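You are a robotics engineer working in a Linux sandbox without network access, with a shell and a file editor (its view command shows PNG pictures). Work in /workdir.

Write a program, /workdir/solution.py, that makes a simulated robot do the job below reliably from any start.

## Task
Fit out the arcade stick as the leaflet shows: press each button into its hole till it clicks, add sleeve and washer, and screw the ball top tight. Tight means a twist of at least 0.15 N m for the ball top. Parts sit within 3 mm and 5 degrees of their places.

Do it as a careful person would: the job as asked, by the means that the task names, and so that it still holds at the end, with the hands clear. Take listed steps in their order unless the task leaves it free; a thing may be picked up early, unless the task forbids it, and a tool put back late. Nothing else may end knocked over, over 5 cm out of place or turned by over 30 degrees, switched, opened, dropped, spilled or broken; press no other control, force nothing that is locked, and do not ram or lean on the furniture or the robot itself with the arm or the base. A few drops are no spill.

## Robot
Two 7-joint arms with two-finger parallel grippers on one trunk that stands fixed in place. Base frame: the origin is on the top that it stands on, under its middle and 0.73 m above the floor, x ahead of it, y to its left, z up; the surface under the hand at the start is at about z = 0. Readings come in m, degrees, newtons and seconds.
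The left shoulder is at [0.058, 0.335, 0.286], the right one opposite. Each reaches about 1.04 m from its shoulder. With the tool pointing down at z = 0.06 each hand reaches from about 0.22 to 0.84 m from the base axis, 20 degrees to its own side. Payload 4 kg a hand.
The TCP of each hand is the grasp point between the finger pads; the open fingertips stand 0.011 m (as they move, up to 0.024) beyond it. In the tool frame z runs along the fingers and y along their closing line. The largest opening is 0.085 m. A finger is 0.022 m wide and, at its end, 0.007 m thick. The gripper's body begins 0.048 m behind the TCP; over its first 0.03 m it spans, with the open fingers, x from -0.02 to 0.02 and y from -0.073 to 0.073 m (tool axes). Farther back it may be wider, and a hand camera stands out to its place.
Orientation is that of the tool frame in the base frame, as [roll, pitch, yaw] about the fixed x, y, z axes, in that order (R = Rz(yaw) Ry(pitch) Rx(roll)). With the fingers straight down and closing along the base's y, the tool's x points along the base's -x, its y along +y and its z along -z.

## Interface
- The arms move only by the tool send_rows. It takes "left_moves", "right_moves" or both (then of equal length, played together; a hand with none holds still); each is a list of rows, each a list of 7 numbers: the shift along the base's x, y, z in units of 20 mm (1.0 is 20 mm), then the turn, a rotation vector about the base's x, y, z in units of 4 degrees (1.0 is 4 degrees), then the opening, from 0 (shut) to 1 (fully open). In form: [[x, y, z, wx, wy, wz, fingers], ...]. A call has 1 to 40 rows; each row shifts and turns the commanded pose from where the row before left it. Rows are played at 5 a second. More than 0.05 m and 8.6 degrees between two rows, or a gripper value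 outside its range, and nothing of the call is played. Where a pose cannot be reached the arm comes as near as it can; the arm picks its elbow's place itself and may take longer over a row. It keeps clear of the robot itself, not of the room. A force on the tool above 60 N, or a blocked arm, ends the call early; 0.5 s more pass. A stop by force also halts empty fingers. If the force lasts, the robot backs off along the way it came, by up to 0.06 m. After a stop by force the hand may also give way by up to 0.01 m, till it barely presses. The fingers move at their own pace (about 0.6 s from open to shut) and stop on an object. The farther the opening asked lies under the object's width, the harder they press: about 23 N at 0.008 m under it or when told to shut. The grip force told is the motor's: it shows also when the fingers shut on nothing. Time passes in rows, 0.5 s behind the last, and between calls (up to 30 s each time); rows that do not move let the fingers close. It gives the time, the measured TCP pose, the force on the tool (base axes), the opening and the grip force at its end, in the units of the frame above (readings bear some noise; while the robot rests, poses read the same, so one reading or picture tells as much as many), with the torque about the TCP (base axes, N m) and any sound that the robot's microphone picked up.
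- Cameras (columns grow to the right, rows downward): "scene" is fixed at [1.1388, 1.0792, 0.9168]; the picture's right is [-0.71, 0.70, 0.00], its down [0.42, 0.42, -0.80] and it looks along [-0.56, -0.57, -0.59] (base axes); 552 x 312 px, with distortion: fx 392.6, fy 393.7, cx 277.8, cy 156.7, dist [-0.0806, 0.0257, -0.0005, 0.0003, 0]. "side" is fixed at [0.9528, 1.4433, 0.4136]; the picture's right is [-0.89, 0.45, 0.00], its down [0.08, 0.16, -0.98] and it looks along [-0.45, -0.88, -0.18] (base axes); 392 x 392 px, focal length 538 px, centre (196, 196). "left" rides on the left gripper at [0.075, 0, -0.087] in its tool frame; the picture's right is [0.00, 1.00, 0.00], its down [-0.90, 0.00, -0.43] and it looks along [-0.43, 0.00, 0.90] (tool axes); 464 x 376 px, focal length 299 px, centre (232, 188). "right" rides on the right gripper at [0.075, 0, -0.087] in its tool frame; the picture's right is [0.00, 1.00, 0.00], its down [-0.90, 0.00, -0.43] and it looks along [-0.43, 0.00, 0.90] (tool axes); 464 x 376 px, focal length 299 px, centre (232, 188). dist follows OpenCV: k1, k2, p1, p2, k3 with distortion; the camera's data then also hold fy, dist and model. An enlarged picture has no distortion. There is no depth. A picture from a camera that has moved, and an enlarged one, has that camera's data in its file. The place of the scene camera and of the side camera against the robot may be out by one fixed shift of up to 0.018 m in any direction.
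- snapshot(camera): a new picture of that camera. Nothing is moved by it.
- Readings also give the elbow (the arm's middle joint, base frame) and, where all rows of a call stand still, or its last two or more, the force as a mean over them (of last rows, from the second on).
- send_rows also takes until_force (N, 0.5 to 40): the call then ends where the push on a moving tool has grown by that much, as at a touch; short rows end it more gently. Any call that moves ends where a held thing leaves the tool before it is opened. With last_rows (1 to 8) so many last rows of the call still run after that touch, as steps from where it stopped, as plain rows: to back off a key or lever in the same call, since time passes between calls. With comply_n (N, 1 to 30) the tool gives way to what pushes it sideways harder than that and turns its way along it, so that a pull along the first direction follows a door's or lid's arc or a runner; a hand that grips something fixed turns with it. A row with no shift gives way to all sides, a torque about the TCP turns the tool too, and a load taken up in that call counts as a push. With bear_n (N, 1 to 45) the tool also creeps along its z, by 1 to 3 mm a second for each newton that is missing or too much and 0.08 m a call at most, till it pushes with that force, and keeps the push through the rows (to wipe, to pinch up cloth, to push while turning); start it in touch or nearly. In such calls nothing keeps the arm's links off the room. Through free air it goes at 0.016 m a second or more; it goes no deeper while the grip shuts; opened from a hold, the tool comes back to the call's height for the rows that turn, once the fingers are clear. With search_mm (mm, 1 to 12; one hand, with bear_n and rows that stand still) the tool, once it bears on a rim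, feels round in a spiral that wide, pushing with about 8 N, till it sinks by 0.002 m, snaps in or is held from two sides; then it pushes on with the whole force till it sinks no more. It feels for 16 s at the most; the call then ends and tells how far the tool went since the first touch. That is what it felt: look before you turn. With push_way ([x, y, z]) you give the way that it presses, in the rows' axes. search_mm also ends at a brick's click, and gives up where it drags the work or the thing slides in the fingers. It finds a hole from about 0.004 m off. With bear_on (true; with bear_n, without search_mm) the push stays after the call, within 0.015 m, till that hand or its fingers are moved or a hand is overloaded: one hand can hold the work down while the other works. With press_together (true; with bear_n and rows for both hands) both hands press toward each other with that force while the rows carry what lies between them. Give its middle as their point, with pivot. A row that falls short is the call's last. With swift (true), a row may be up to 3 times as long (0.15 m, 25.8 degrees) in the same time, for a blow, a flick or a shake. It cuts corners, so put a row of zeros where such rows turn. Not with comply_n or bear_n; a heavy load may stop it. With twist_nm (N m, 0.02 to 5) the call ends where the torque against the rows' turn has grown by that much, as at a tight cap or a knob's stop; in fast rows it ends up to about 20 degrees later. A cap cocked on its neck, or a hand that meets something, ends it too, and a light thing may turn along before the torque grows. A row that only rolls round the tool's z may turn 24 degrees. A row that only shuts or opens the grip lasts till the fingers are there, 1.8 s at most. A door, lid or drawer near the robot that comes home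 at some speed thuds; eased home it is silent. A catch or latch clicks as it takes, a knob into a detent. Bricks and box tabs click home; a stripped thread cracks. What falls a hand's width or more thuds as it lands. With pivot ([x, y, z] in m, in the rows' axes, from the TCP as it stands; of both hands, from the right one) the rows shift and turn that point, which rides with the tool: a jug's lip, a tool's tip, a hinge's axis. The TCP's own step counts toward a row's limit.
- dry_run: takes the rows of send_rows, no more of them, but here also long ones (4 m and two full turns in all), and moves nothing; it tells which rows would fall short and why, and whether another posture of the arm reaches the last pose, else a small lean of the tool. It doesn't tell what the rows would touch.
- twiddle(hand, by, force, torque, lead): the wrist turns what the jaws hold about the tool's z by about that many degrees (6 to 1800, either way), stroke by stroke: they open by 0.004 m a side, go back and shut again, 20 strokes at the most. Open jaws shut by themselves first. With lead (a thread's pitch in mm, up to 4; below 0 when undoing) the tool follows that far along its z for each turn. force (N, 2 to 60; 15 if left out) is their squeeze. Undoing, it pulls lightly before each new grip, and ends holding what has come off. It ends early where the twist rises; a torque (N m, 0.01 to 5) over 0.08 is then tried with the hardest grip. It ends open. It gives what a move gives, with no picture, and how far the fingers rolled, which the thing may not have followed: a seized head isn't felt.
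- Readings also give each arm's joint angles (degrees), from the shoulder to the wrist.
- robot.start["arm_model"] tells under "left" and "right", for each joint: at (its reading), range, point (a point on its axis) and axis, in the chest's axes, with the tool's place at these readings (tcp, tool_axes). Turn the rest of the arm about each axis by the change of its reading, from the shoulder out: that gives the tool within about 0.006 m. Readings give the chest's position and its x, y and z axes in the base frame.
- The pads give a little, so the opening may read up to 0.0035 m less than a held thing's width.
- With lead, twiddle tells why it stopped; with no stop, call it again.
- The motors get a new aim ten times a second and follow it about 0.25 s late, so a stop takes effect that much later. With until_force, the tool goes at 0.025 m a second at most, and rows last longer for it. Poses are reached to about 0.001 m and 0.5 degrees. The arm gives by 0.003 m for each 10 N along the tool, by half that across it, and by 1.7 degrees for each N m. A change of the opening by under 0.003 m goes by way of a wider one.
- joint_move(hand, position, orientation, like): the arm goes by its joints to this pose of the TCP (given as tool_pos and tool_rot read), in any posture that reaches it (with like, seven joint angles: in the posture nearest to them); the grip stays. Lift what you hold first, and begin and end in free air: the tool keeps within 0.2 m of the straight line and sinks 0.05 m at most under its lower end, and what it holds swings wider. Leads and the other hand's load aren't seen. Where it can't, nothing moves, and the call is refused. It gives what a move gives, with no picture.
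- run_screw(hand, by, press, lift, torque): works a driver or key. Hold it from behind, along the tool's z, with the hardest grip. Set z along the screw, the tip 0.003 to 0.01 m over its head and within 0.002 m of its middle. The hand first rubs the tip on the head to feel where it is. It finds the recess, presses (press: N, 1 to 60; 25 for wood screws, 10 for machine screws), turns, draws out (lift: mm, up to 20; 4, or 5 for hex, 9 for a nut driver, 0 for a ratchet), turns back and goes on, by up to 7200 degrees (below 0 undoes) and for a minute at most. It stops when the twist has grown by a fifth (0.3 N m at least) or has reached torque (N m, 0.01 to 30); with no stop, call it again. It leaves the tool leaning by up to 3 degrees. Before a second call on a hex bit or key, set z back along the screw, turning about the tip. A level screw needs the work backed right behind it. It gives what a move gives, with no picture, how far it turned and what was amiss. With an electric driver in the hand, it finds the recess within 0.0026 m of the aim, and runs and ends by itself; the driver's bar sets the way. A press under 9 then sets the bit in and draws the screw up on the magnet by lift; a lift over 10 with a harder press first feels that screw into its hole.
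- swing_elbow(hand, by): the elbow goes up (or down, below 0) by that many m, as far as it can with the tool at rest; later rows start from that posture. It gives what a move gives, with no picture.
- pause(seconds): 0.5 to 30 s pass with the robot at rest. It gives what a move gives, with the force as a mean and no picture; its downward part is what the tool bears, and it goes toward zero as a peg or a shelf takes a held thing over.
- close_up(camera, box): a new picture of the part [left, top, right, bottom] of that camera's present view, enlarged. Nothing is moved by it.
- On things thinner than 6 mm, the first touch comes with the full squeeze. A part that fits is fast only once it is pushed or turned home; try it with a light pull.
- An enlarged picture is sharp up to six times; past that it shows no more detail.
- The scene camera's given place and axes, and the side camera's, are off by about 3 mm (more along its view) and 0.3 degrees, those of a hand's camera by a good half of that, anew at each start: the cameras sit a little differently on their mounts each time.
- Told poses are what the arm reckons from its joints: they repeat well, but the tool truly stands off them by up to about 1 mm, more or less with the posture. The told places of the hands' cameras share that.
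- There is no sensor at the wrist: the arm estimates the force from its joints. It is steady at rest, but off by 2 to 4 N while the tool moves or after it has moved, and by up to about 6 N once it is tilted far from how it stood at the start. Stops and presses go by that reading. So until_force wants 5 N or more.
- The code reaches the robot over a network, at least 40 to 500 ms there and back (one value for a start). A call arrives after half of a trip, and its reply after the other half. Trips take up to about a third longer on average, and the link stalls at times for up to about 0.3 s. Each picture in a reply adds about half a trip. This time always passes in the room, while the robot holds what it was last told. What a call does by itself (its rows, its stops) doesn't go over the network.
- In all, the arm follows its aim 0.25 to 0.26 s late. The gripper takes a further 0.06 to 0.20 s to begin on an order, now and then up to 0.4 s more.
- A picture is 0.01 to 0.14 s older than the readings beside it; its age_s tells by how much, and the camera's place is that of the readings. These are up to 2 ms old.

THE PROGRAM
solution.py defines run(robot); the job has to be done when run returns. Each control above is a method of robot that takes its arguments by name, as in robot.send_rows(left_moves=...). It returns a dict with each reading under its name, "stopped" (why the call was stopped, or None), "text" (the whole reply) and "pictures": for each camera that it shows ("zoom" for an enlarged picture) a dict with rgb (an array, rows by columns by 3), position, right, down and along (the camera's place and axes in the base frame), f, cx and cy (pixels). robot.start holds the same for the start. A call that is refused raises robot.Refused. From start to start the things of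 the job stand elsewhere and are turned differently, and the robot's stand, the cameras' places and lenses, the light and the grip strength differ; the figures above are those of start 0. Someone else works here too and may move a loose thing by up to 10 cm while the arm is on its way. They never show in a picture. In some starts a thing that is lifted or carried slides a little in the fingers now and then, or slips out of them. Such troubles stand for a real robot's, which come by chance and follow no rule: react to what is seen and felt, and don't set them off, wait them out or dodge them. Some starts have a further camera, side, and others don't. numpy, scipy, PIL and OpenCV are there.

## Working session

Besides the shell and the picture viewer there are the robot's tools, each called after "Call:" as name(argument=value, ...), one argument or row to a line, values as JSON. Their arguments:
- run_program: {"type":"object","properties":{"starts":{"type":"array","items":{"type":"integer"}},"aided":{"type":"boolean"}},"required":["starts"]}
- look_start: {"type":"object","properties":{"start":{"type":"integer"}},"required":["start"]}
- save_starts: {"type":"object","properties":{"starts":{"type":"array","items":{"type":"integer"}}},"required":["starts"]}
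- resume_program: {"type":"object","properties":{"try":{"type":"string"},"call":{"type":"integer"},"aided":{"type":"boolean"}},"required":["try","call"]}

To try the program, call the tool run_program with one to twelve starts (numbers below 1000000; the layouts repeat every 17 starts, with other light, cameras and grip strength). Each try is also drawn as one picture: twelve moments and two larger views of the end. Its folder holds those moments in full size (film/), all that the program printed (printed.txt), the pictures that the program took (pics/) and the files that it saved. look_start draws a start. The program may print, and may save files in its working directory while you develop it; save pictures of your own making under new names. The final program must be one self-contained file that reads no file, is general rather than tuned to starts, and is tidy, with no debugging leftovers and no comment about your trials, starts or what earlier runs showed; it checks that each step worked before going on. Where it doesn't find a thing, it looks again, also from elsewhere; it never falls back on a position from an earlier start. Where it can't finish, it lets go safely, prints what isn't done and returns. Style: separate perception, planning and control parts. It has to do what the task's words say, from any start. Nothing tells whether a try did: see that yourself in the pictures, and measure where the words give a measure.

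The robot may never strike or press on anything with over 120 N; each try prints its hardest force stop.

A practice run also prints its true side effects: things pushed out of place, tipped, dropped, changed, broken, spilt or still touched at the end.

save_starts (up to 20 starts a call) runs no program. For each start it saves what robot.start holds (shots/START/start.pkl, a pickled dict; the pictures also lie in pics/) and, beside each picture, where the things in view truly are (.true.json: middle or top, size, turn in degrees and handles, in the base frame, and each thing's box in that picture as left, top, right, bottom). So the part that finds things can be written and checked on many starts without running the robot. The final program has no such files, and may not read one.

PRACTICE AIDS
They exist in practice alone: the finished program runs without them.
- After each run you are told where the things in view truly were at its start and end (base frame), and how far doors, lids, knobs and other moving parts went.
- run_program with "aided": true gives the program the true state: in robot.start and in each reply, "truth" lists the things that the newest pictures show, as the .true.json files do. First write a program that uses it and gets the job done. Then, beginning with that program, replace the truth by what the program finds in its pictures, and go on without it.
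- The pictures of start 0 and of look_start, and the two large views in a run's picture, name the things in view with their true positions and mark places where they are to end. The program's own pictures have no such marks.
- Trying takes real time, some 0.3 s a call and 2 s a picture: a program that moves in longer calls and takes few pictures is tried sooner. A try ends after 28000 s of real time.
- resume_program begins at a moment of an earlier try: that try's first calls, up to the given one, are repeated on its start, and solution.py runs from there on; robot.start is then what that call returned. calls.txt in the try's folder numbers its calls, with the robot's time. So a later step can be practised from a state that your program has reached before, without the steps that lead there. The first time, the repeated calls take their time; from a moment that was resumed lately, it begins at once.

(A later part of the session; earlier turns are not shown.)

```bash
cd /workdir; cat src/20_view.py src/22_edges.py src/24_parts.py
```

```text
# ======================================================================================
# Perception
# ======================================================================================

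class View:
    """A picture with its camera. For a hand's camera, tool and gap tell where the fingers are."""

    def __init__(self, picture, mount=np.zeros(6), tool=None, gap=None):
        self.picture, self.tool, self.gap = picture, tool, gap
        self.rgb = np.asarray(picture["rgb"], np.float32)
        self.focal = np.array([picture["f"], picture.get("fy", picture["f"])])
        self.centre = np.array([picture["cx"], picture["cy"]]) - 0.5
        self.distortion = picture.get("dist")
        self.size = np.array(self.rgb.shape[1::-1])
        self.hidden_below = -np.inf     # for a look at a part that is sunk into the panel
        self.remount(mount)

    def remount(self, mount):
        """Corrects the told place of the camera by a shift and a turn in its own axes."""
        told = np.array([self.picture[k] for k in ("right", "down", "along")])
        self.eye = self.picture["position"] + mount[:3] @ told
        self.axes = turn(mount[3:]) @ told

    def depth(self, points):
        return (points - self.eye) @ self.axes[2]

    def project(self, points):
        x = (np.asarray(points) - self.eye) @ self.axes.T
        flat = x[..., :2] / np.maximum(x[..., 2:], 1e-3)
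        if self.distortion is not None:
            r2 = np.minimum(np.sum(flat ** 2, -1, keepdims=True), 1.5)
            flat = flat * (1 + self.distortion[0] * r2 + self.distortion[1] * r2 ** 2)
        return self.centre + self.focal * flat

    def rays(self, pixels):
        flat = (np.asarray(pixels) - self.centre) / self.focal
        return self.axes[2] + flat @ self.axes[:2]

    def on_plane(self, pixels, point, normal=UP):
        rays = self.rays(pixels)
        return self.eye + rays * (((point - self.eye) @ normal) / (rays @ normal))[..., None]

    def inside(self, pixels, border=1.0):
        return ((pixels >= border) & (pixels <= self.size - 1 - border)).all(-1)

    def behind_fingers(self, points, pad=0.0):
        if self.tool is None:
            return np.zeros(np.shape(points)[:-1], bool)
        eye = self.tool.to_local(self.eye)
        way = self.tool.to_local(points) - eye + 1e-9
        hidden = np.zeros(way.shape[:-1], bool)
        for low, high in finger_boxes(self.gap):
            a, b = (low - pad - eye) / way, (high + pad - eye) / way
            hidden |= np.minimum(a, b).max(-1) < np.minimum(np.maximum(a, b).min(-1), 1)
        return hidden

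    def sees(self, points, pad=0.0):
        return ((self.depth(points) > 0.03) & self.inside(self.project(points))
                & (points[..., 2] > self.hidden_below) & ~self.behind_fingers(points, pad))

    def pixel_width(self, point):
        return self.depth(point) / self.focal[0]

    @cached_property
    def pixels(self):
        return np.stack(np.meshgrid(np.arange(self.size[0]), np.arange(self.size[1])), -1)

    @cached_property
    def open_pixels(self):
        """1 where the fingers leave the view free, else 0."""
        hidden = self.behind_fingers(self.eye + 0.3 * self.rays(self.pixels[2::4, 2::4]), 0.003)
        return cv2.resize((~hidden).astype(np.float32), tuple(self.size), interpolation=cv2.INTER_NEAREST)

    def read(self, image, points):
        """Values of an image of this view where the points show; 0 where they don't."""
        pixels = self.project(points)
        return sample(image * self.open_pixels, pixels) * (self.inside(pixels) & (self.depth(points) > 0.05))

    @cached_property
    def slopes(self):
        return colour_slopes(self.rgb, 1.0)

    @cached_property
    def grain(self):
        """The slope that noise and texture reach."""
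        return 0.004 + 1.5 * np.median(length(np.concatenate(self.slopes, 2)))


def sample(image, pixels):
    """Values of an image at pixel places given as an array of shape (..., 2)."""
    flat = np.asarray(pixels, np.float32).reshape(-1, 2)
    count = len(flat)
    flat = np.resize(flat, (count // 1024 + 1, 1024, 2)) if count else np.zeros((1, 1024, 2), np.float32)
    values = cv2.remap(image, flat[..., 0], flat[..., 1], cv2.INTER_LINEAR, borderMode=cv2.BORDER_REPLICATE)
    return values.reshape((-1,) + image.shape[2:])[:count].reshape(np.shape(pixels)[:-1] + image.shape[2:])


def circle(centre, axis, radius, spacing):
    """Points on a circle, and its tangents there."""
    angles = np.linspace(0, 2 * np.pi, max(12, int(2 * np.pi * radius / spacing)), endpoint=False)
    out = np.column_stack([np.cos(angles), np.sin(angles)]) @ frame_about(axis)[:, :2].T
    return centre + radius * out, np.cross(axis, out)


def behind_part(points, eye, part, shrink=0.0001):
    """Which points the part hides from the eye."""
    if part.shape is BALL:
        return segment_distance(part.centre, points, eye) < BALL.radius - shrink
    start, way = part.frame.to_local(points), (eye - points) @ part.frame.R + 1e-9
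    nearest = -np.sum(start[:, :2] * way[:, :2], 1) / np.sum(way[:, :2] ** 2, 1)
    hidden = np.zeros(len(points), bool)
    for a, b in part.shape.walls:
        ends = np.sort((np.array([a[1] + 2e-5, b[1] - 2e-5]) - start[:, 2:]) / way[:, 2:])
        t = np.clip(nearest, np.maximum(ends[:, 0], 0), ends[:, 1])
        hidden |= (t >= 0) & (t < 1) & (length(start[:, :2] + t[:, None] * way[:, :2]) < min(a[0], b[0]) - shrink)
    return hidden


def outline(part, view, spacing):
    """Points and tangents of the edges of a part that the view can see."""
    to_eye = view.eye - part.centre
    if part.shape is BALL:
        share = BALL.radius / length(to_eye)
        pieces = [circle(part.centre + to_eye * share ** 2, unit(to_eye), BALL.radius * np.sqrt(1 - share ** 2), spacing)]
    else:
        pieces = [circle(part.centre + h * part.axis, part.axis, r, spacing) for r, h in part.shape.rims]
        across = to_eye - part.axis * (to_eye @ part.axis)
        for (r, low), (other_r, high) in part.shape.walls:
            if r == other_r and high - low > 0.002 and length(across) > 3 * r:
                foreshortened = (high - low) * length(across) / length(to_eye)
                heights = np.linspace(low, high, int(foreshortened / spacing) + 2)[1:-1, None]
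                share = r / length(across)
                for side in (-1, 1):
                    out = share * unit(across) + side * np.sqrt(1 - share ** 2) * np.cross(part.axis, unit(across))
                    pieces.append((part.centre + r * out + heights * part.axis, np.tile(part.axis, (len(heights), 1))))
    points, tangents = (np.concatenate(x) for x in zip(*pieces))
    seen = ~behind_part(points, view.eye, part) & view.sees(points, 0.001)
    return points[seen], tangents[seen]


def colour_slopes(rgb, blur):
    """Slopes along x and y of the three colours, on a scale on which shade makes little difference."""
    image = cv2.GaussianBlur(np.log(rgb + 14), (0, 0), blur)
    grey = image.mean(2, keepdims=True)
    image = grey + 2 * (image - grey)
    return [cv2.Sobel(image, -1, *order, scale=1 / 8) for order in ((1, 0), (0, 1))]


def across_edges(view, points, tangents, offsets):
    """For each point on a curve: the direction across the curve, and the pixels at these offsets along it."""
    normals = unit(np.cross(points - view.eye, tangents))
    return normals, view.project(points[:, None] + offsets[:, None] * normals[:, None])


def shown_length(view, points, tangents):
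    return length(np.cross(unit(points - view.eye), tangents))


def nearest_peaks(strength, offsets, floor):
    """For each row of strengths: the offset of the peak that best fits, and how far to trust it."""
    left, middle, right = strength[:, :-2], strength[:, 1:-1], strength[:, 2:]
    trust = np.where((middle > left) & (middle >= right), middle ** 2 / (middle ** 2 + floor ** 2), 0)
    merit = trust * np.abs(middle) ** 0.25 * np.exp(-1.5 * (offsets[1:-1] / offsets[-1]) ** 2)
    best = np.arange(len(strength)), merit.argmax(1)
    left, middle, right = left[best], middle[best], right[best]
    fraction = np.clip(0.5 * (right - left) / np.maximum(2 * middle - left - right, 1e-9), -0.5, 0.5)
    return offsets[1:-1][best[1]] + fraction * (offsets[1] - offsets[0]), trust[best] * (middle > 0)


def robust_step(jacobian, misses, trust, scale, prior, drift):
    """A least-squares step that heeds large misses little and keeps the sum of steps near zero."""
    step = np.zeros(len(prior))
    for _ in range(4):
        weights = trust / (1 + ((misses - jacobian @ step) / scale) ** 2) / (3 * scale) ** 2
        normal = (jacobian.T * weights) @ jacobian + np.diag(prior ** -2.0)
        step = np.linalg.solve(normal, jacobian.T @ (weights * misses) - drift / prior ** 2)
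    return step


def edge_misses(view, points, tangents, width):
    """How far the nearest colour edge lies from each point of a curve."""
    offsets = np.linspace(-width, width, 25)
    normals, pixels = across_edges(view, points, tangents, offsets)
    way = unit(pixels[:, -1] - pixels[:, 0])[:, None, None]
    gx, gy = (sample(slope, pixels) for slope in view.slopes)
    across, along = (np.sum(g ** 2, -1) for g in (gx * way[..., 0] + gy * way[..., 1],
                                                   gy * way[..., 0] - gx * way[..., 1]))
    misses, trust = nearest_peaks(np.sqrt(np.maximum(across - 3 * along, 0)), offsets, view.grain)
    return normals, misses, trust


def refine_part(views, part, widths=(1.6, 1.2, 0.8, 0.6, 0.4), slack=0.006, tilt_slack=0.15):
    """Moves a part till its edges lie on those in the pictures. Widths are search ranges in mm."""
    drift, prior = np.zeros(6), np.repeat([slack, tilt_slack], 3)
    for width in np.array(widths) / 1000:
        rows = []
        for view in views:
            points, tangents = outline(part, view, 0.001)
            if len(points) > 20:
                normals, misses, trust = edge_misses(view, points, tangents, width)
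                rows.append(np.column_stack([normals, np.cross(points - part.centre, normals), misses, trust,
                                             shown_length(view, points, tangents)]))
        if not rows:
            return Part(part.kind, part.centre, part.axis)
        rows = np.concatenate(rows)
        step = robust_step(rows[:, :6], rows[:, 6], rows[:, 7] * rows[:, 8], width / 3, prior, drift)
        drift += step
        part = Part(part.kind, part.centre + step[:3], turn(step[3:]) @ part.axis)
    hits = rows[:, 7] * np.exp(-((rows[:, 6] - rows[:, :6] @ step) / 0.00025) ** 2)
    part.score, part.shown = np.average(hits, weights=rows[:, 8]), rows[:, 8].sum() / len(views)
    return part


# Hues from and to, in degrees, and the least saturation.
HUES = dict(red=(-14, 12, 0.5), ball=(-14, 12, 0.5), start=(13, 27, 0.68), yellow=(35, 66, 0.55),
            green=(100, 170, 0.25), blue=(195, 255, 0.25))
CLOTH_HUE = (24, 35, 0.63)


def hsv(rgb):
    return cv2.split(cv2.cvtColor(np.asarray(rgb, np.float32) + 3, cv2.COLOR_RGB2HSV))


def ramp(value, zero, one):
    return np.clip((value - zero) / (one - zero), 0, 1)


def hue_map(rgb, low, high, least):
    hue, saturation, _ = hsv(rgb)
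    return ((hue - low) % 360 < high - low) * ramp(saturation, least - 0.06, least + 0.06)


def colour_maps(view, pixel):
    """For each kind, how well each pixel has its colour and stands out, from 0 to 1; pixel is a pixel's width."""
    rgb = cv2.GaussianBlur(view.rgb, (0, 0), 0.7)
    small = cv2.resize(rgb, None, fx=pixel / 0.003, fy=pixel / 0.003, interpolation=cv2.INTER_AREA)
    usual = cv2.medianBlur(np.pad(small.astype(np.uint8), ((13, 13), (13, 13), (0, 0)), "reflect"), 27)
    usual = cv2.resize(usual[13:-13, 13:-13], tuple(view.size)).astype(np.float32)
    unusual = ramp(np.abs(np.log((rgb + 10) / (usual + 10))).max(2), 0.1, 0.3)
    maps = {kind: hue_map(rgb, *hues) * unusual for kind, hues in HUES.items()}
    (_, saturation, value), (_, usual_saturation, usual_value) = hsv(rgb), hsv(usual)
    pale = np.maximum(ramp(saturation / (usual_saturation + 0.01), 0.85, 0.6) * ramp(value / usual_value, 0.55, 0.9),
                      ramp(rgb.min(2) / usual_value, 1.3, 1.8))
    dark = ramp(value / usual_value, 0.7, 0.3) * ramp(saturation - usual_saturation, 0.35, 0.0)
    return dict(maps, white=pale, sleeve=dark, washer=dark)


def spot_parts(view, height):
    """For each kind, the places at about this height where the picture has a blob of its colour, the best first."""
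    pixel = view.pixel_width(view.on_plane(view.centre, height * UP))
    if not 0 < pixel < 0.004:
        return {}
    ring = circle(np.zeros(3), UP, 0.03, 0.015)[0][:, :2] / pixel
    spots = {}
    for kind, colour in colour_maps(view, pixel).items():
        size = 0.5 * SHAPES[kind].radius / pixel
        blobs = cv2.GaussianBlur(colour * view.open_pixels, (0, 0), size)
        peaks = np.argwhere((blobs == ndimage.maximum_filter(blobs, int(3 * size))) & (blobs > 0.2))[:, ::-1]
        around = np.sort(sample(cv2.GaussianBlur(colour, (0, 0), size), peaks[:, None] + ring), 1)[:, -5:].mean(1)
        strength = sample(blobs, peaks) - around
        order = [k for k in np.argsort(-strength) if strength[k] > 0.17 and view.inside(peaks[k], 0.012 / pixel)]
        spots[kind] = [p for p in view.on_plane(peaks[order], height * UP) if 0.1 < view.depth(p) < 0.7]
    return spots


def usual_axes(shape):
    """The ways in which a part rests on a flat floor: upright, leaning on an edge, lying or on its head."""
    axes = [UP]
    if shape is not BALL:
        axes += [direction(azimuth, 17) for azimuth in range(0, 360, 30)]
    if shape not in (BALL, WASHER):
        axes += [direction(azimuth, shape.rests[-1]) for azimuth in range(0, 360, 8)] + [-UP]
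    return axes


# The ways in which a part may be propped up by something else or be caught in a hole.
ODD_AXES = [direction(azimuth, tilt) for tilt in (32, 48, 66, 106, 128, 152) for azimuth in range(0, 360, 15)]


def resting_guesses(view, kind, axes, near, floor):
    """Parts with these axes that rest on the floor and show where the point near does."""
    guesses = []
    for axis in axes:
        part = Part(kind, np.zeros(3), axis)
        middle = view.on_plane(view.project(near), (floor + part.middle[2] - part.lowest) * UP)
        guesses.append(Part(kind, middle - part.middle, axis))
    return guesses


def search_part(view, guesses, reach, colour):
    """Slides each guess across the picture by up to reach; gives those that fit best, the best first."""
    pixel = view.pixel_width(guesses[0].middle)
    shrink = min(1.0, pixel / 0.0005)
    rgb, colour = (cv2.resize(x, None, fx=shrink, fy=shrink, interpolation=cv2.INTER_AREA) for x in (view.rgb, colour))
    gx, gy = colour_slopes(rgb, 0.7)
    slope = gx + 1j * gy
    edges = ndimage.gaussian_filter(np.sum(slope ** 2, 2) / (np.sum(np.abs(slope) ** 2, 2) + 0.04 ** 2), 1.0)
    half = int(reach * shrink / pixel)

    def patches(image, pixels):
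        u, v = np.clip((pixels + 0.5) * shrink, 0, np.array(image.shape[::-1]) - 1).astype(int).T
        return np.lib.stride_tricks.sliding_window_view(np.pad(image, half), (2 * half + 1,) * 2)[v, u]

    found = []
    for guess in guesses:
        points, tangents = outline(guess, view, 0.002)
        if len(points) < 12:
            continue
        pixels = across_edges(view, points, tangents, np.array([0, 0.001]))[1]
        weights = shown_length(view, points, tangents)
        wanted = weights * (unit(pixels[:, 1] - pixels[:, 0]) @ [1, -1j]) ** 2
        match = np.tensordot(wanted, patches(edges, pixels[:, 0]), 1).real / np.sqrt(weights.sum())
        match += 2 * patches(colour, view.project(0.85 * points[::5] + 0.15 * guess.middle)).mean(0)
        row, column = np.unravel_index(match.argmax(), match.shape)
        there = view.project(guess.centre) + (np.array([column, row]) - half) / shrink
        found.append((match.max(), Part(guess.kind, view.on_plane(there, guess.centre, view.axes[2]), guess.axis)))
    return [part for _, part in sorted(found, key=lambda pair: -pair[0])]


def colour_share(view, part, colour):
    """How much of a part's face in the picture has its colour."""
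    points = outline(part, view, 0.002)[0]
    if len(points) < 12:
        return 0.0
    face = np.zeros(colour.shape, np.uint8)
    cv2.fillConvexPoly(face, cv2.convexHull(view.project(points).astype(np.int32)), 1)
    return np.average(colour, weights=face * view.open_pixels + 1e-9)


def match_part(view, guesses, reach, least=0.42, merit=Part.evidence, slack=0.006):
    """The part near one of the guesses whose edges the picture bears out best, if at least by that share."""
    if not view.inside(view.project(guesses[0].middle), -50) or not 0.04 < view.depth(guesses[0].middle) < 0.8:
        return None
    kind = guesses[0].kind
    ranked = search_part(view, guesses, reach, colour_maps(view, view.pixel_width(guesses[0].middle))[kind])
    tries = [p for p in ranked if p.tilt < 45][:3] + [p for p in ranked if p.tilt >= 45][:4]
    tries += [p for p in ranked if p.tilt < 1 and p not in tries]
    parts = [refine_part([view], p, slack=slack) for p in tries]
    return max([p for p in parts if p.score > least], key=merit, default=None)


def has_own_colour(view, part):
    maps = colour_maps(view, view.pixel_width(part.middle))
    if part.kind in HUES:
        return colour_share(view, part, maps[part.kind]) > 0.25
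    vivid = np.max([maps[kind] for kind in ("red", "green", "blue", "yellow")], 0)
    return colour_share(view, part, maps[part.kind]) > 0.25 and colour_share(view, part, vivid) < 0.3


def identify_part(view, kind, near, floor, hint=None, fallen=False):
    """The part that a close-up shows at a blob of the kind's colour, or None.

    hint is a pose to try as well. A part that may have fallen is also tried in odd attitudes, and partly sunk.
    """
    kinds = next((pair for pair in (("red", "ball"), ("sleeve", "washer")) if kind in pair), (kind,))
    least = 0.42 if kind in HUES else 0.52
    parts = [match_part(view, resting_guesses(view, k, usual_axes(SHAPES[k]), near, floor), 0.016, least)
             for k in kinds]
    parts += [match_part(view, [hint], 0.008, least)] if hint else []
    if fallen and kind != "ball" and not any(p and p.score > 0.68 for p in parts):
        view.hidden_below = floor - 0.002
        parts += [match_part(view, resting_guesses(view, kind, ODD_AXES + [UP], near, floor - sunk), 0.016, 0.58)
                  for sunk in (0.0, 0.015)]
    glossy = hint.kind if hint and hint.shape in (SLEEVE, WASHER) else None
    return max([p for p in parts if p and (has_own_colour(view, p) or p.kind == glossy and p.score > 0.6)],
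               key=lambda p: p.evidence(0.5), default=None)


def match_held(view, held):
    """Where the part sits in the fingers, in the tool frame, or None. It may have slid or swung between the pads."""
    guesses = [Part(held.kind, held.centre, turn([0, np.radians(swing), 0]) @ held.axis).out_of_frame(view.tool)
               for swing in ((0,) if held.shape is BALL else (0, 7, -7, 15, -15, 25, -25, 36, -36))]
    part = match_part(view, guesses, 0.008, 0.42 if held.kind in HUES else 0.5,
                      lambda p: p.evidence() * (1 - 0.01 * angle_between(p.axis, guesses[0].axis)),
                      0.0015 if held.shape is SLEEVE else 0.006)
    return part and part.in_frame(view.tool)


def find_hole(view, ball):
    """The ball's axis, if its dark threaded hole shows in the picture, else None."""
    to_eye = unit(view.eye - ball.centre)
    tilts, azimuths = np.meshgrid(np.arange(1, 73, 1.5), np.arange(0, 360, 2))
    ways = direction(azimuths.ravel(), tilts.ravel()).T @ frame_about(to_eye).T
    across = unit(np.cross(ways, to_eye))
    red = cv2.GaussianBlur(view.rgb[..., 0], (0, 0), 1.0) + 8

    def redness(degrees):
        angles = np.linspace(0, 2 * np.pi, 10, endpoint=False)[:, None, None]
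        out = np.cos(angles) * across + np.sin(angles) * np.cross(ways, across)
        points = ball.centre + BALL.radius * (0.94 * ways + np.sin(np.radians(degrees)) * out)
        return np.sort(sample(red, view.project(points)), 0)

    darkness = np.log(redness(14)[1] / np.maximum(redness(6)[-2], redness(2)[-1]))
    darkness *= view.sees(ball.centre + BALL.radius * ways, 0.004)
    if darkness.max() < 0.45:
        return None
    close = (darkness > 0.8 * darkness.max()) & (angle_between(ways, ways[darkness.argmax()]) < 10)
    return -unit(ways[close].mean(0))
```

```bash
cd /workdir; cat src/26_scene.py; cat dev/hooks.py dev/dbg.py dev/lg; ls runs; ls shots | head -50
```

```text
def table_grid(low, high, cell):
    x, y = np.meshgrid(np.arange(low[0], high[0], cell), np.arange(low[1], high[1], cell), indexing="ij")
    return np.stack([x, y, np.zeros_like(x)], -1)


def place_pattern(evidence, grid, points, weights, yaws):
    """Tries a pattern of weighted points all over a grid at these yaws (degrees).

    evidence(points) gives what the pictures show at points in space. Returns (score, pose) for each yaw.
    """
    cell = grid[1, 0, 0] - grid[0, 0, 0]
    margin = int(length(points[:, :2]).max() / cell) + 2
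    heights, layer = np.unique(points[:, 2].round(4), return_inverse=True)
    layers = [np.pad(evidence(grid + z * UP).astype(np.float32), margin) for z in heights]
    rows, columns = grid.shape[:2]
    found = []
    for yaw in yaws:
        R = turn(np.radians(yaw) * UP)
        score = np.zeros((rows, columns), np.float32)
        for k, (i, j), weight in zip(layer, np.rint((points @ R.T)[:, :2] / cell).astype(int) + margin, weights):
            cv2.scaleAdd(layers[k][i:i + rows, j:j + columns], float(weight), score, score)
        found.append((score.max() / np.abs(weights).sum(), Pose(grid.reshape(-1, 3)[score.argmax()], R)))
    return sorted(found, key=lambda pair: -pair[0])


def contrast(view, fine, coarse, full):
    """Brightness against the surroundings, from -1 to 1; a ratio of exp(full) counts in full."""
    grey = np.log(view.rgb.min(2) + 10)
    return np.clip((cv2.GaussianBlur(grey, (0, 0), fine) - cv2.GaussianBlur(grey, (0, 0), coarse)) / full, -1, 1)


def leaflet_pattern(across, up):
    """Points on the leaflet, in its frame, so many mm apart, and how much brighter than the mean it is there."""
    u, v = (x.ravel() for x in np.meshgrid(np.arange(10, 420, across), np.arange(12, 260, up)))
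    dark = sum(darkness * ((u > left) & (u < right) & (v > low) & (v < high))
               for left, right, low, high, darkness in LEAFLET_DRAWINGS)
    return (np.outer(u - 210, [1, 0, 0]) + np.outer(v, unit(LEAFLET_TOP))) / 1000, dark.mean() - dark


def find_leaflet(views):
    """The leaflet's rough frame, from its dark drawings on white, or None."""
    images = [contrast(view, 1.5, 14, 0.25) for view in views]

    def evidence(where):
        return sum(view.read(image, where) for view, image in zip(views, images))

    found = place_pattern(evidence, table_grid((-0.1, -0.7), (1.1, 1.0), 0.008), *leaflet_pattern(16, 18),
                          range(-180, 1, 3))
    score, pose = found[0]
    rival = next(s for s, other in found if angle_between(other.R[:, 0], pose.R[:, 0]) > 25)
    return pose if score > 0.25 and score > 1.25 * rival else None


def refine_leaflet(view, frame):
    """The leaflet's frame near a rough one, from a closer picture."""
    points, weights = leaflet_pattern(9, 9)
    pixel = view.pixel_width(frame.p)
    image = contrast(view, 0.003 / pixel, 0.04 / pixel, 0.4)
    for reach, twist in ((0.045, 0.12), (0.008, 0.03)):
        shifts = table_grid((-reach, -reach), (1.01 * reach, 1.01 * reach), reach / 8).reshape(-1, 3)
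        turns = spin(UP, np.linspace(-twist, twist, 7)) @ frame.R
        scores = np.array([view.read(image, frame.p + shifts[:, None] + points @ R.T) @ weights for R in turns])
        i, j = np.unravel_index(scores.argmax(), scores.shape)
        frame = Pose(frame.p + shifts[j], turns[i])
    return frame


def ring_points(spacing):
    """Points and tangents on the printed rings, in the case's frame, but not where two rings meet."""
    points, tangents = (np.concatenate(x) for x in zip(*(circle(np.r_[x, y, 0], UP, r, spacing) for x, y, r in RINGS)))
    apart = np.abs(length(points[:, None, :2] - RINGS[:, :2]) - RINGS[:, 2])
    keep = np.sort(apart, 1)[:, 1] > 0.003
    return points[keep], tangents[keep]


def guess_case(view):
    """Rough frames of the case, from the white lines on its dark panel; the best first."""
    rings = ring_points(0.008)[0]
    rim = np.concatenate([np.linspace(a, b, 16) for a, b in (((-1, -1), (1, -1)), ((1, -1), (1, 1)),
                                                              ((1, 1), (-1, 1)), ((-1, 1), (-1, -1)))])
    flat = np.concatenate([rings[:, :2], rim * (CASE_HALF - 0.002), rim * (CASE_HALF - 0.009),
                           np.repeat(RINGS[2:, :2], 3, 0) + np.tile([[0.008, 0], [-0.004, 0.007], [-0.004, -0.007]], (8, 1))])
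    weights = np.r_[np.ones(len(rings) + len(rim)), -np.ones(len(rim)), np.full(24, -2.0)]
    image = contrast(view, 1.5, 6, 0.3)
    below = view.on_plane(view.centre, PANEL_HEIGHT * UP)
    found = place_pattern(lambda where: view.read(image, where), table_grid(below - 0.36, below + 0.36, 0.003),
                          np.column_stack([flat, np.full(len(flat), PANEL_HEIGHT)]), weights, range(0, 360, 3))
    rival = next(pair for pair in found if angle_between(pair[1].R[:, 0], found[0][1].R[:, 0]) > 20)
    return [(score, pose.shifted(PANEL_HEIGHT * UP)) for score, pose in (found[0], rival)]


def ring_misses(view, case, width, covers):
    """How far the white rings lie from where the case's frame puts them; covers are parts that may hide them."""
    points, tangents = ring_points(0.002)
    points, tangents = case.to_world(points), tangents @ case.R.T
    seen = view.sees(points, 0.003)
    for part in covers:
        seen &= ~behind_part(points, view.eye, part, -0.0006)
    offsets = np.linspace(-width - 0.001, width + 0.001, 29)
    normals, pixels = across_edges(view, points[seen], tangents[seen], offsets)
    pixel = view.pixel_width(case.p)
    lines = sample(contrast(view, max(0.7, 0.0003 / pixel), max(2.0, 0.0012 / pixel), 2.0), pixels)
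    return (points[seen], normals, *nearest_peaks(lines, offsets, 0.02))


# How far a fit may move the case (shift and turn) and the camera on its mount (shift and turn).
FINDING = np.array([0.01, 0.01, 0.003, 0.03, 0.03, 0.1] + [1e-7] * 6)
TRACKING = np.array([0.004, 0.004, 0.0006, 0.003, 0.003, 0.01] + [1e-7] * 6)
CALIBRATING = np.r_[FINDING[:6], [0.002] * 3, [0.004] * 3]


def fit_case(views, case, mount, prior, covers=(), widths=(4, 3, 2, 1, 0.6)):
    """Moves the case, and the camera's mount if the prior lets it, till the rings lie on those in the pictures.

    Returns the case's frame, the mount and the share of the rings that was found.
    """
    drift = np.zeros(12)
    for width in np.array(widths) / 1000:
        rows = []
        for view in views:
            view.remount(mount)
            points, normals, misses, trust = ring_misses(view, case, width, covers)
            rows.append(np.column_stack([normals, np.cross(points - case.p, normals), -normals @ view.axes.T,
                                         np.cross(points - view.eye, normals) @ view.axes.T, misses, trust]))
        rows = np.concatenate(rows)
        if len(rows) < (16 if prior is TRACKING else 100):
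            return case, mount, 0.0
        step = robust_step(rows[:, :12], rows[:, 12], rows[:, 13], width / 4, prior, drift)
        drift += step
        case, mount = Pose(case.p + step[:3], turn(step[3:6]) @ case.R), mount + step[6:]
    return case, mount, np.mean(rows[:, 13] * (np.abs(rows[:, 12] - rows[:, :12] @ step) < 0.0004))


def find_case(view, mount):
    """The case's frame, if the picture shows its panel, else None."""
    for score, guess in guess_case(view):
        if score > 0.38:
            case, _, share = fit_case([view], guess, mount, FINDING)
            if share > 0.45:
                return case
    return None


def map_table(view):
    """Spots on the table that are covered by cloth, and spots around which it is plain, hence bare and level."""
    below = view.on_plane(view.centre, np.zeros(3))
    grid = table_grid(below - 0.3, below + 0.3, 0.004) + MAT_THICKNESS * UP
    seen = view.sees(grid, 0.006) & (view.depth(grid) < 0.6)
    rgb = sample(cv2.GaussianBlur(view.rgb, (0, 0), 1.0), view.project(grid))
    cloth = ndimage.binary_opening((hue_map(rgb, *CLOTH_HUE) > 0.5) & seen, iterations=6)
    slope = length(np.concatenate(colour_slopes(rgb, 0.5), 2))
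    plain = ndimage.binary_erosion(seen & (slope < 0.06) & ~ndimage.binary_dilation(cloth, iterations=8),
                                   np.ones((11, 11)))
    return [list(grid[::5, ::5][mask[::5, ::5], :2]) for mask in (cloth, plain)]


# ---------------------------------------------------------------- dev hooks
import pickle, time as _time
np.set_printoptions(precision=4, suppress=True, linewidth=200)
NAMES = {'small start button':'start','shaft sleeve':'sleeve','dust washer':'washer','ball top':'ball'}
def true_parts(truth):
    out=[]
    for t in truth:
        k = NAMES.get(t['name'], t['name'].split()[0] if 'push button' in t['name'] else None)
        if k: out.append((k,np.array(t['centre']),t['yaw'],t['tilt']))
    return out
def true_world(truth):
    w=World()
    for t in truth:
        if t['name']=='arcade stick case': w.case=Pose(np.r_[t['centre'][:2],PANEL_HEIGHT],turn([0,0,np.radians(t['yaw'])]))
        if t['name']=='project mat':
            R=turn([0,0,np.radians(t['yaw'])]); w.leaflet=Pose(np.r_[t['centre'][:2],0]+R@[0,0.176,0],R)
        if 't-shirt' in t['name']: w.cloth=np.array(t['corners'])[:,:2]
    if w.leaflet is None:
        t=[t for t in truth if t['name']=='dust washer'][0]; R=turn([0,0,np.radians(t['yaw'])])
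        w.leaflet=Pose(np.r_[t['centre'][:2],0]+R@[-0.118,0.176-0.08,0],R)
    for k,c,yaw,tilt in true_parts(truth):
        s=SHAPES[k]; a=direction(yaw,tilt); w.loose.append(Part(k,c-a*(s.top+s.bottom)/2,a))
    return w
class Spy:
    def __init__(s,robot):
        s.r=robot; s.start=robot.start; s.Refused=robot.Refused; s.log=[]; s.n=0; s.last=robot.start; s.npic=0; s.t0=_time.time()
        s.f=open('calls.log','w'); s.truth=robot.start.get('truth')
    def __getattr__(s,name):
        def call(**kw):
            s.n+=1; t=_time.time()
            try: r=getattr(s.r,name)(**kw)
            except s.Refused as e:
                print(s.n,name,'REFUSED',e,{k:(np.round(v,3).tolist() if k!='hand' and 'moves' not in k and k!='camera' else '') for k,v in kw.items()},file=s.f,flush=True); raise
            if 'left_tool_pos' in r: s.last=r
            if r.get('truth'): s.truth=r['truth']
            h=kw.get('hand') or ('left' if 'left_moves' in kw else 'right' if 'right_moves' in kw else kw.get('camera'))
            txt=' / '.join(l for l in r['text'].split('\n') if not l.startswith(('t:','left_','right_','chest','left joints','right joints'))).replace('the force on the tool changed by as much as was asked; the commanded pose now lies on the row\'s line, as far along as the tool got','TOUCH')
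            if 'left_tool_pos' in r and h in('left','right'):
                print(s.n,name,h[0],'t',r['t'],r[h+'_tool_pos'],r[h+'_tool_rot'],'F',r[h+'_ft_force'],'gap',r[h+'_finger_gap'],'q',[round(x) for x in r[h+'_joint angles']],{k:v for k,v in kw.items() if k in('until_force','search_mm','by')} or '',txt,file=s.f,flush=True)
            else: print(s.n,name,h,txt[:200] if name=='dry_run' else '',file=s.f,flush=True)
            for c,p in r.get('pictures',{}).items():
                cv2.imwrite(f'p{s.n:03d}.png',np.asarray(p['rgb'])[:,:,::-1])
                s.log.append(dict(n=s.n,cam=h,zoom=c=='zoom',pic={k:v for k,v in p.items() if k!='rgb'},reading={k:v for k,v in s.last.items() if k not in('pictures','truth','text','arm_model')},truth=s.truth,note=dict(NOTE)))
            return r
        return call
    def dump(s):
        pickle.dump(dict(start={k:v for k,v in s.start.items()},pics=s.log),open('log.pkl','wb'))
NOTE={}
# ---------------------------------------------------------------- dev tracing
import builtins as _b
def _say(*a): _b.print('   #',*a,file=SPY.f,flush=True)
def _fmt(p): return p and f"{p.kind} {(p.centre*1000).round(1)} ax {p.axis.round(3)} tilt {p.tilt:.1f} sc {p.score:.2f}"
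def _overlay(view,parts):
    im=np.ascontiguousarray(np.clip(255*(view.rgb[:,:,::-1]/max(np.percentile(view.rgb,99),120))**0.8,0,255).astype(np.uint8))
    for p in parts:
        if p is None: continue
        for u,v in view.project(outline(p,view,0.0012)[0]): cv2.circle(im,(int(u*16),int(v*16)),12,(0,255,255) if p.kind!='yellow' else (255,0,0),-1,cv2.LINE_AA,4)
    cv2.imwrite(f'o{SPY.n:03d}.jpg',im)
def _truth(p):
    if p is None or not SPY.truth: return ''
    t=[t for t in true_parts(SPY.truth) if t[0]==p.kind]
    if not t: return ''
    t=min(t,key=lambda t:length(t[1]-p.middle)); return f"| err {((p.middle-t[1])*1000).round(1)} true tilt {t[3]}"
def _wrap(name,after):
    f=globals()[name]
    def g(*a,**k):
        t=_time.process_time(); r=f(*a,**k); after(r,a,_time.process_time()-t); return r
    globals()[name]=g
_wrap('identify_part',lambda r,a,t:(_say('identify',a[1],(a[2]*1000).round(),'->',_fmt(r),_truth(r)),_overlay(a[0],[r])))
_wrap('match_held',lambda r,a,t:(_say('held',_fmt(a[1]),'->',_fmt(r),_truth(r and r.out_of_frame(a[0].tool))),_overlay(a[0],[r and r.out_of_frame(a[0].tool)])))
_wrap('find_hole',lambda r,a,t:(_say('hole',r),_overlay(a[0],[a[1]])))
_wrap('fit_case',lambda r,a,t:_say('case',(r[0].p*1000).round(1),np.degrees(rotvec_of(r[0].R)).round(2),'moved',((r[0].p-a[1].p)*1000).round(1),'share %.2f'%r[2],*(('mount',(r[1][:3]*1000).round(2),np.degrees(r[1][3:]).round(2)) if len(a[0])>1 else ())))
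_wrap('plan_pick',lambda r,a,t:_say('plan_pick',_fmt(a[2]),'lean<=',a[3],'->',r and ('cost %.1f clear %.1f'%(r[0].reach.cost,r[0].reach.clearance*1000),'lean',round(angle_between(r[0].held.axis,-UP)),'low',r[0].low),'cpu %.1f'%t))
_wrap('plan_route',lambda r,a,t:(r is None or t>1) and _say('route',r and len(r),'cpu %.1f'%t))
def _method(cls,name,after=None):
    f=getattr(cls,name)
    def g(self,*a,**k):
        _say('>>',name,*[x if isinstance(x,tuple) else '' for x in a]); r=f(self,*a,**k)
        if after: after(self,r,a)
        return r
    setattr(cls,name,g)
for _n in('approach','pick','put_down','carry','leave_in_place','press','look_at_place','twist','screw','attempt','withdraw'): _method(Job,_n)
_method(Job,'insert',lambda s,r,a:_say('inserted',r,'height %.1f'%(1000*s.height())))
for _n in('search','calibrate','locate_case','inspect_ball','inspect_sleeve'): _method(Lookout,_n)
_mp=match_part
def _cp(self,step,f=Lookout.check_place):
    global match_part
    def m(view,*a):
        r=_mp(view,*a); _overlay(view,[r]); return r
    match_part=m
    try: r=f(self,step)
    finally: match_part=_mp
    _say('place',_fmt(r),'offset',r and (self.world.home(step).frame.to_local(r.centre)*1000).round(1),_truth(r)); return r
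Lookout.check_place=_cp
def print(*a,**k):
    _b.print(*a,**k)
    if 'file' not in k: _say('PRINT',*a)
_run=run
def run(robot):
    global SPY
    SPY=Spy(robot)
    try: _run(SPY)
    finally:
        SPY.dump(); _b.print('calls',SPY.n,'t',SPY.last['t'],'cpu',round(_time.process_time()))
_wrap('refine_leaflet',lambda r,a,t:_say('leaflet moved',(a[1].to_local(r.p)*1000).round(),np.degrees(rotvec_of(r.R@a[1].R.T))[2].round(1),'at',r.to_world(LEAFLET_TOP/2).round(3)))
#!/bin/bash
# lg run pattern [before] [after] [occurrence]
f=/workdir/runs/$1/calls.log
n=$(grep -v "^[0-9]* \(snapshot\|close_up\)" $f | grep -n -- "$2" | sed -n "${5:-1}p" | cut -d: -f1)
python3 - "$f" $n ${3:-10} ${4:-10} <<'P'
import sys,re
f,n,b,a=sys.argv[1],*map(int,sys.argv[2:]); out=[]; last=''
for l in open(f):
    l=l.rstrip()
    if re.match(r'\d+ (snapshot|close_up)',l): last=l.split()[0]; continue
    l=re.sub(r' q \[.*?\]','',l); l=re.sub(r' +',' ',l).replace('send_rows','rows').replace('joint_move','jm').replace("'until_force': ",'uf')
    out.append(((last+l) if re.match(r' # (ident|held|case|place|hole)',l) else l)[:230])
print('\n'.join(out[max(0,n-1-b):n+a]))
P
002_start7
003_start7
004_start7
005_start7
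006_start7
007_start4
007_start9
009_start17
009_start18
009_start22
009_start27
009_start28
009_start31
010_start8
011_start14
011_start5
011_start7
011_start8
012_start5
013_start5
014_start5
015_start18
015_start22
015_start7
016_start18
016_start7
017_start35
017_start36
017_start37
017_start40
017_start45
017_start46
018_start38
018_start42
018_start43
018_start44
018_start47
018_start49
018_start50
018_start51
0
1
10
11
12
13
14
15
16
2
3
4
5
6
7
8
9
```

```bash
cd /workdir; ls runs/018_start44 | grep -v '^[po][0-9]' ; head -c 1500 runs/018_start44/calls.txt; ls runs/018_start44/pics | head; grep -c . runs/018_start44/calls.txt; for r in runs/018_*; do echo $r; grep -h "Step\|Not done\|fitted out" $r/printed.txt | sort | uniq -c | sort -k3,3n | head -50; done
```

```text
calls.log
calls.txt
film
film.png
log.pkl
pics
printed.txt
solution.py
1 4.0 s joint_move
2 7.3 s joint_move
3 8.4 s send_rows
4 8.6 s snapshot
5 12.3 s joint_move
6 13.4 s send_rows
7 13.6 s snapshot
8 16.7 s joint_move
9 17.8 s send_rows
10 18.1 s snapshot
11 22.4 s joint_move
12 23.5 s send_rows
13 23.7 s snapshot
14 28.2 s joint_move
15 29.4 s send_rows
16 29.6 s snapshot
17 34.8 s joint_move
18 35.9 s send_rows
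19 36.2 s snapshot
20 36.7 s close_up
21 37.7 s close_up
22 38.5 s close_up
23 41.6 s joint_move
24 42.8 s send_rows
25 43.0 s snapshot
26 43.5 s close_up
27 44.5 s close_up
28 45.6 s close_up
29 46.6 s close_up
30 47.5 s close_up
31 48.5 s close_up
32 49.5 s close_up
33 50.4 s close_up
34 53.7 s joint_move
35 54.8 s send_rows
36 55.1 s snapshot
37 55.6 s close_up
38 56.5 s close_up
39 57.3 s close_up
40 58.2 s close_up
41 62.7 s joint_move
42 63.8 s send_rows
43 64.1 s snapshot
44 64.6 s close_up
45 65.7 s close_up
46 66.7 s close_up
47 71.0 s joint_move
48 73.3 s joint_move
49 77.7 s joint_move
50 78.9 s send_rows
51 79.2 s snapshot
52 79.6 s close_up
53 85.2 s joint_move
54 86.3 s send_rows
55 86.6 s close_up
56 87.6 s snapshot
57 88.0 s close_up
58 90.6 s joint_move
59 91.7 s send_rows
60 93.4 s send_rows
61 97.8 s send_rows
62 99.4 s send_rows
63 100.9 s send_rows
64 104.2 s send_rows
65 104.4 s close_up
66 106.3 s send_rows
67 108.3 s joint_move
68 113.5 s joint_move
69 115.8 s send_rows
70 118.0 s send_rows
71 122.6 s joint_move
72 123.7 s send_rows
73 125.8 s send_rows
74 126.1 s snapshot
75 126.6 s close_up
76 132.1 s joint_000_left.json
000_left.png
000_right.json
000_right.png
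000_scene.json
000_scene.png
000_side.json
000_side.png
005_left.json
005_left.png
739
runs/018_start38
      1 Step 1 (start): DROP at [-136.  -19.], slipped out.
      1 Step 1 (start): the fingers did not close on the part.
      1 Step 1 (start): the part slipped out of the fingers.
      1 Step 1 (start): the part was not found.
      2 Step 1 (start): the part is not where it was.
      3 Step 1 (start): there is no free way for the arm.
      1 Step 2 (red): DROP at [-84.  23.], slipped out.
      1 Step 2 (red): the part is not where it was.
     14 Step 2 (red): no arm can press the button.
      1 Step 3 (yellow): DROP at [101. -32.], slipped out.
      1 Step 4 (green): DROP at [-113.  107.], slipped out.
      1 Step 5 (blue): DROP at [ 8. 71.], slipped out.
     14 Step 5 (blue): no arm can press the button.
      1 Step 6 (white): DROP at [29. 64.], slipped out.
      1 Step 6 (white): the part is not where it was.
      2 Step 6 (white): the part was not found.
      1 Step 7 (blue): DROP at [ 81. 116.], slipped out.
      1 Step 7 (blue): the part is not where it was.
      2 Step 7 (blue): the fingers met something on their way down.
      4 Step 7 (blue): the part was not found.
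      1 Step 8 (red): DROP at [30. 80.], slipped out.
      2 Step 8 (red): the part was not found.
      1 Step 9 (yellow): DROP at [35. 44.], slipped out.
      1 Step 10 (sleeve): DROP at [ -97. -109.], slipped out.
      1 Step 10 (sleeve): the part is not where it was.
      1 Step 11 (washer): DROP at [-50.   6.], slipped out.
      1 Step 11 (washer): no arm can get hold of the part.
      1 Step 11 (washer): the fingers did not close on the part.
      1 Step 11 (washer): the part was not found.
     12 Step 11 (washer): the part is not where it was.
      1 Step 12 (ball): DROP at [ -30. -112.], slipped out.
runs/018_start42
      1 The arcade stick is fitted out.
      1 Step 1 (start): DROP at [136. -76.], slipped out.
      1 Step 2 (red): DROP at [10. 31.], slipped out.
      1 Step 3 (yellow): DROP at [-35.   5.], slipped out.
      1 Step 3 (yellow): the fingers did not close on the part.
      1 Step 4 (green): DROP at [154.  28.], slipped out.
      1 Step 5 (blue): DROP at [-73.  35.], slipped out.
      1 Step 6 (white): DROP at [ -4. -14.], slipped out.
      1 Step 6 (white): the part was not found.
      1 Step 7 (blue): DROP at [ -63. -117.], slipped out.
      1 Step 8 (red): DROP at [169. -37.], slipped out.
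      1 Step 9 (yellow): DROP at [-93. -87.], slipped out.
      2 Step 9 (yellow): the part was not found.
      1 Step 10 (sleeve): DROP at [178.  20.], slipped out.
      1 Step 11 (washer): DROP at [ 129. -104.], slipped out.
      1 Step 11 (washer): no arm can get hold of the part.
      1 Step 11 (washer): the part was not found.
      6 Step 11 (washer): the part is not where it was.
      7 Step 11 (washer): the fingers did not close on the part.
      1 Step 12 (ball): DROP at [-75.  97.], slipped out.
runs/018_start43
      1 The arcade stick is fitted out.
      1 Step 1 (start): DROP at [159. -74.], slipped out.
      1 Step 2 (red): DROP at [-5. -0.], slipped out.
      1 Step 3 (yellow): DROP at [-174.   68.], slipped out.
     14 Step 3 (yellow): no arm can press the button.
      1 Step 4 (green): DROP at [138. -59.], slipped out.
      1 Step 4 (green): the part was not found.
      3 Step 4 (green): the hand found no steady way to the part.
      1 Step 5 (blue): DROP at [74. 80.], slipped out.
      1 Step 6 (white): DROP at [86. 92.], slipped out.
      3 Step 6 (white): the part was not found.
      4 Step 6 (white): the part is not where it was.
      6 Step 6 (white): the hand found no steady way to the part.
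      1 Step 7 (blue): DROP at [117. 101.], slipped out.
      1 Step 8 (red): DROP at [ 51. -50.], slipped out.
      1 Step 9 (yellow): DROP at [113. 118.], slipped out.
      1 Step 10 (sleeve): DROP at [-167. -133.], slipped out.
      1 Step 11 (washer): DROP at [-50. 102.], slipped out.
      1 Step 11 (washer): the part is not where it was.
      1 Step 12 (ball): DROP at [-135. -130.], slipped out.
      2 Step 12 (ball): the part has moved.
runs/018_start44
      1 Not done: white, blue, red, yellow, sleeve, washer, ball
      1 Step 1 (start): DROP at [-172.   62.], slipped out.
      1 Step 2 (red): DROP at [-54. -18.], slipped out.
      1 Step 3 (yellow): DROP at [ -38. -115.], slipped out.
      1 Step 4 (green): DROP at [127.  32.], slipped out.
      2 Step 4 (green): the part was not found.
      1 Step 5 (blue): DROP at [128. 109.], slipped out.
      1 Step 6 (white): DROP at [148. -28.], slipped out.
     15 Step 6 (white): there is no free way for the arm.
runs/018_start47
      1 The arcade stick is fitted out.
      1 Step 1 (start): DROP at [147.  95.], slipped out.
      1 Step 1 (start): the part slipped out of the fingers.
      1 Step 2 (red): the part slipped out of the fingers.
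      1 Step 3 (yellow): the part slipped out of the fingers.
      1 Step 4 (green): DROP at [-137.   57.], slipped out.
      1 Step 5 (blue): DROP at [136. -87.], slipped out.
      1 Step 6 (white): DROP at [-79. -39.], slipped out.
      1 Step 6 (white): the part slipped out of the fingers.
      1 Step 7 (blue): DROP at [ 132. -101.], slipped out.
      1 Step 8 (red): DROP at [-151.   75.], slipped out.
      1 Step 9 (yellow): DROP at [152.  54.], slipped out.
      1 Step 9 (yellow): the part slipped out of the fingers.
      1 Step 10 (sleeve): DROP at [ -4. 103.], slipped out.
      1 Step 11 (washer): DROP at [-13. -84.], slipped out.
      2 Step 11 (washer): no arm can get hold of the part.
      2 Step 11 (washer): the part was not found.
      5 Step 11 (washer): the fingers did not close on the part.
      6 Step 11 (washer): the part is not where it was.
      1 Step 12 (ball): DROP at [-33.  85.], slipped out.
      2 Step 12 (ball): the part was not found.
runs/018_start49
      1 The arcade stick is fitted out.
      1 Step 1 (start): DROP at [-106.  -65.], slipped out.
      1 Step 2 (red): DROP at [-51.   7.], slipped out.
      1 Step 2 (red): the part is not in its place.
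      1 Step 3 (yellow): DROP at [ 45. -24.], slipped out.
      1 Step 3 (yellow): the fingers did not close on the part.
      1 Step 4 (green): DROP at [-42. -33.], slipped out.
      1 Step 5 (blue): DROP at [-67. 130.], slipped out.
      1 Step 6 (white): DROP at [-139.  -26.], slipped out.
      1 Step 7 (blue): DROP at [-33.  -9.], slipped out.
      1 Step 8 (red): DROP at [-11.  35.], slipped out.
      1 Step 9 (yellow): DROP at [-138.   30.], slipped out.
      1 Step 10 (sleeve): DROP at [-82.  33.], slipped out.
      1 Step 11 (washer): DROP at [-125.   20.], slipped out.
      2 Step 11 (washer): no arm can get hold of the part.
      2 Step 11 (washer): the fingers did not close on the part.
     11 Step 11 (washer): the part is not where it was.
      1 Step 12 (ball): DROP at [-144.  -25.], slipped out.
      1 Step 12 (ball): the part is not where it was.
runs/018_start50
      1 The arcade stick is fitted out.
      1 Step 1 (start): DROP at [-78. -15.], slipped out.
      1 Step 2 (red): DROP at [-140.  -67.], slipped out.
      1 Step 3 (yellow): DROP at [99. 96.], slipped out.
      1 Step 3 (yellow): the part slipped out of the fingers.
      1 Step 4 (green): DROP at [-30. -61.], slipped out.
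      2 Step 4 (green): the part was not found.
      1 Step 5 (blue): DROP at [124.   4.], slipped out.
      1 Step 6 (white): DROP at [66. 58.], slipped out.
      1 Step 6 (white): the part is not in its place.
      2 Step 6 (white): the part was not found.
      1 Step 7 (blue): DROP at [124. -12.], slipped out.
      1 Step 7 (blue): the hand did not get where it was sent.
      6 Step 7 (blue): the part is not in its place.
      1 Step 8 (red): DROP at [ 6. 88.], slipped out.
      1 Step 8 (red): the part is not in its place.
      1 Step 8 (red): the part was not found.
      2 Step 9 (yellow): the part was not found.
      1 Step 10 (sleeve): DROP at [21. 85.], slipped out.
      1 Step 10 (sleeve): no arm can get hold of the part.
      1 Step 11 (washer): DROP at [100.  59.], slipped out.
      7 Step 11 (washer): no arm can get hold of the part.
      8 Step 11 (washer): the part is not where it was.
      1 Step 12 (ball): DROP at [-54. -64.], slipped out.
      1 Step 12 (ball): the fingers did not close on the part.
runs/018_start51
      1 The arcade stick is fitted out.
      1 Step 1 (start): DROP at [ 173. -115.], slipped out.
      1 Step 2 (red): DROP at [98. 47.], slipped out.
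      1 Step 3 (yellow): DROP at [-22. -43.], slipped out.
      1 Step 4 (green): DROP at [ 128. -111.], slipped out.
      1 Step 5 (blue): DROP at [  7. 129.], slipped out.
      1 Step 5 (blue): the part is not where it was.
     10 Step 5 (blue): no arm can press the button.
      1 Step 6 (white): DROP at [   2. -128.], slipped out.
      1 Step 7 (blue): DROP at [51.  8.], slipped out.
      1 Step 7 (blue): the part is not where it was.
      3 Step 7 (blue): the part was not found.
      1 Step 8 (red): DROP at [138. 108.], slipped out.
      1 Step 9 (yellow): DROP at [-112.  -48.], slipped out.
      1 Step 10 (sleeve): DROP at [-110.  -88.], slipped out.
      1 Step 10 (sleeve): no arm can get hold of the part.
      5 Step 10 (sleeve): the part has moved.
      9 Step 10 (sleeve): the part is not where it was.
      1 Step 11 (washer): DROP at [-86.  98.], slipped out.
      1 Step 11 (washer): the fingers did not close on the part.
      5 Step 11 (washer): no arm can get hold of the part.
      9 Step 11 (washer): the part is not where it was.
      1 Step 12 (ball): DROP at [97.  1.], slipped out.
```

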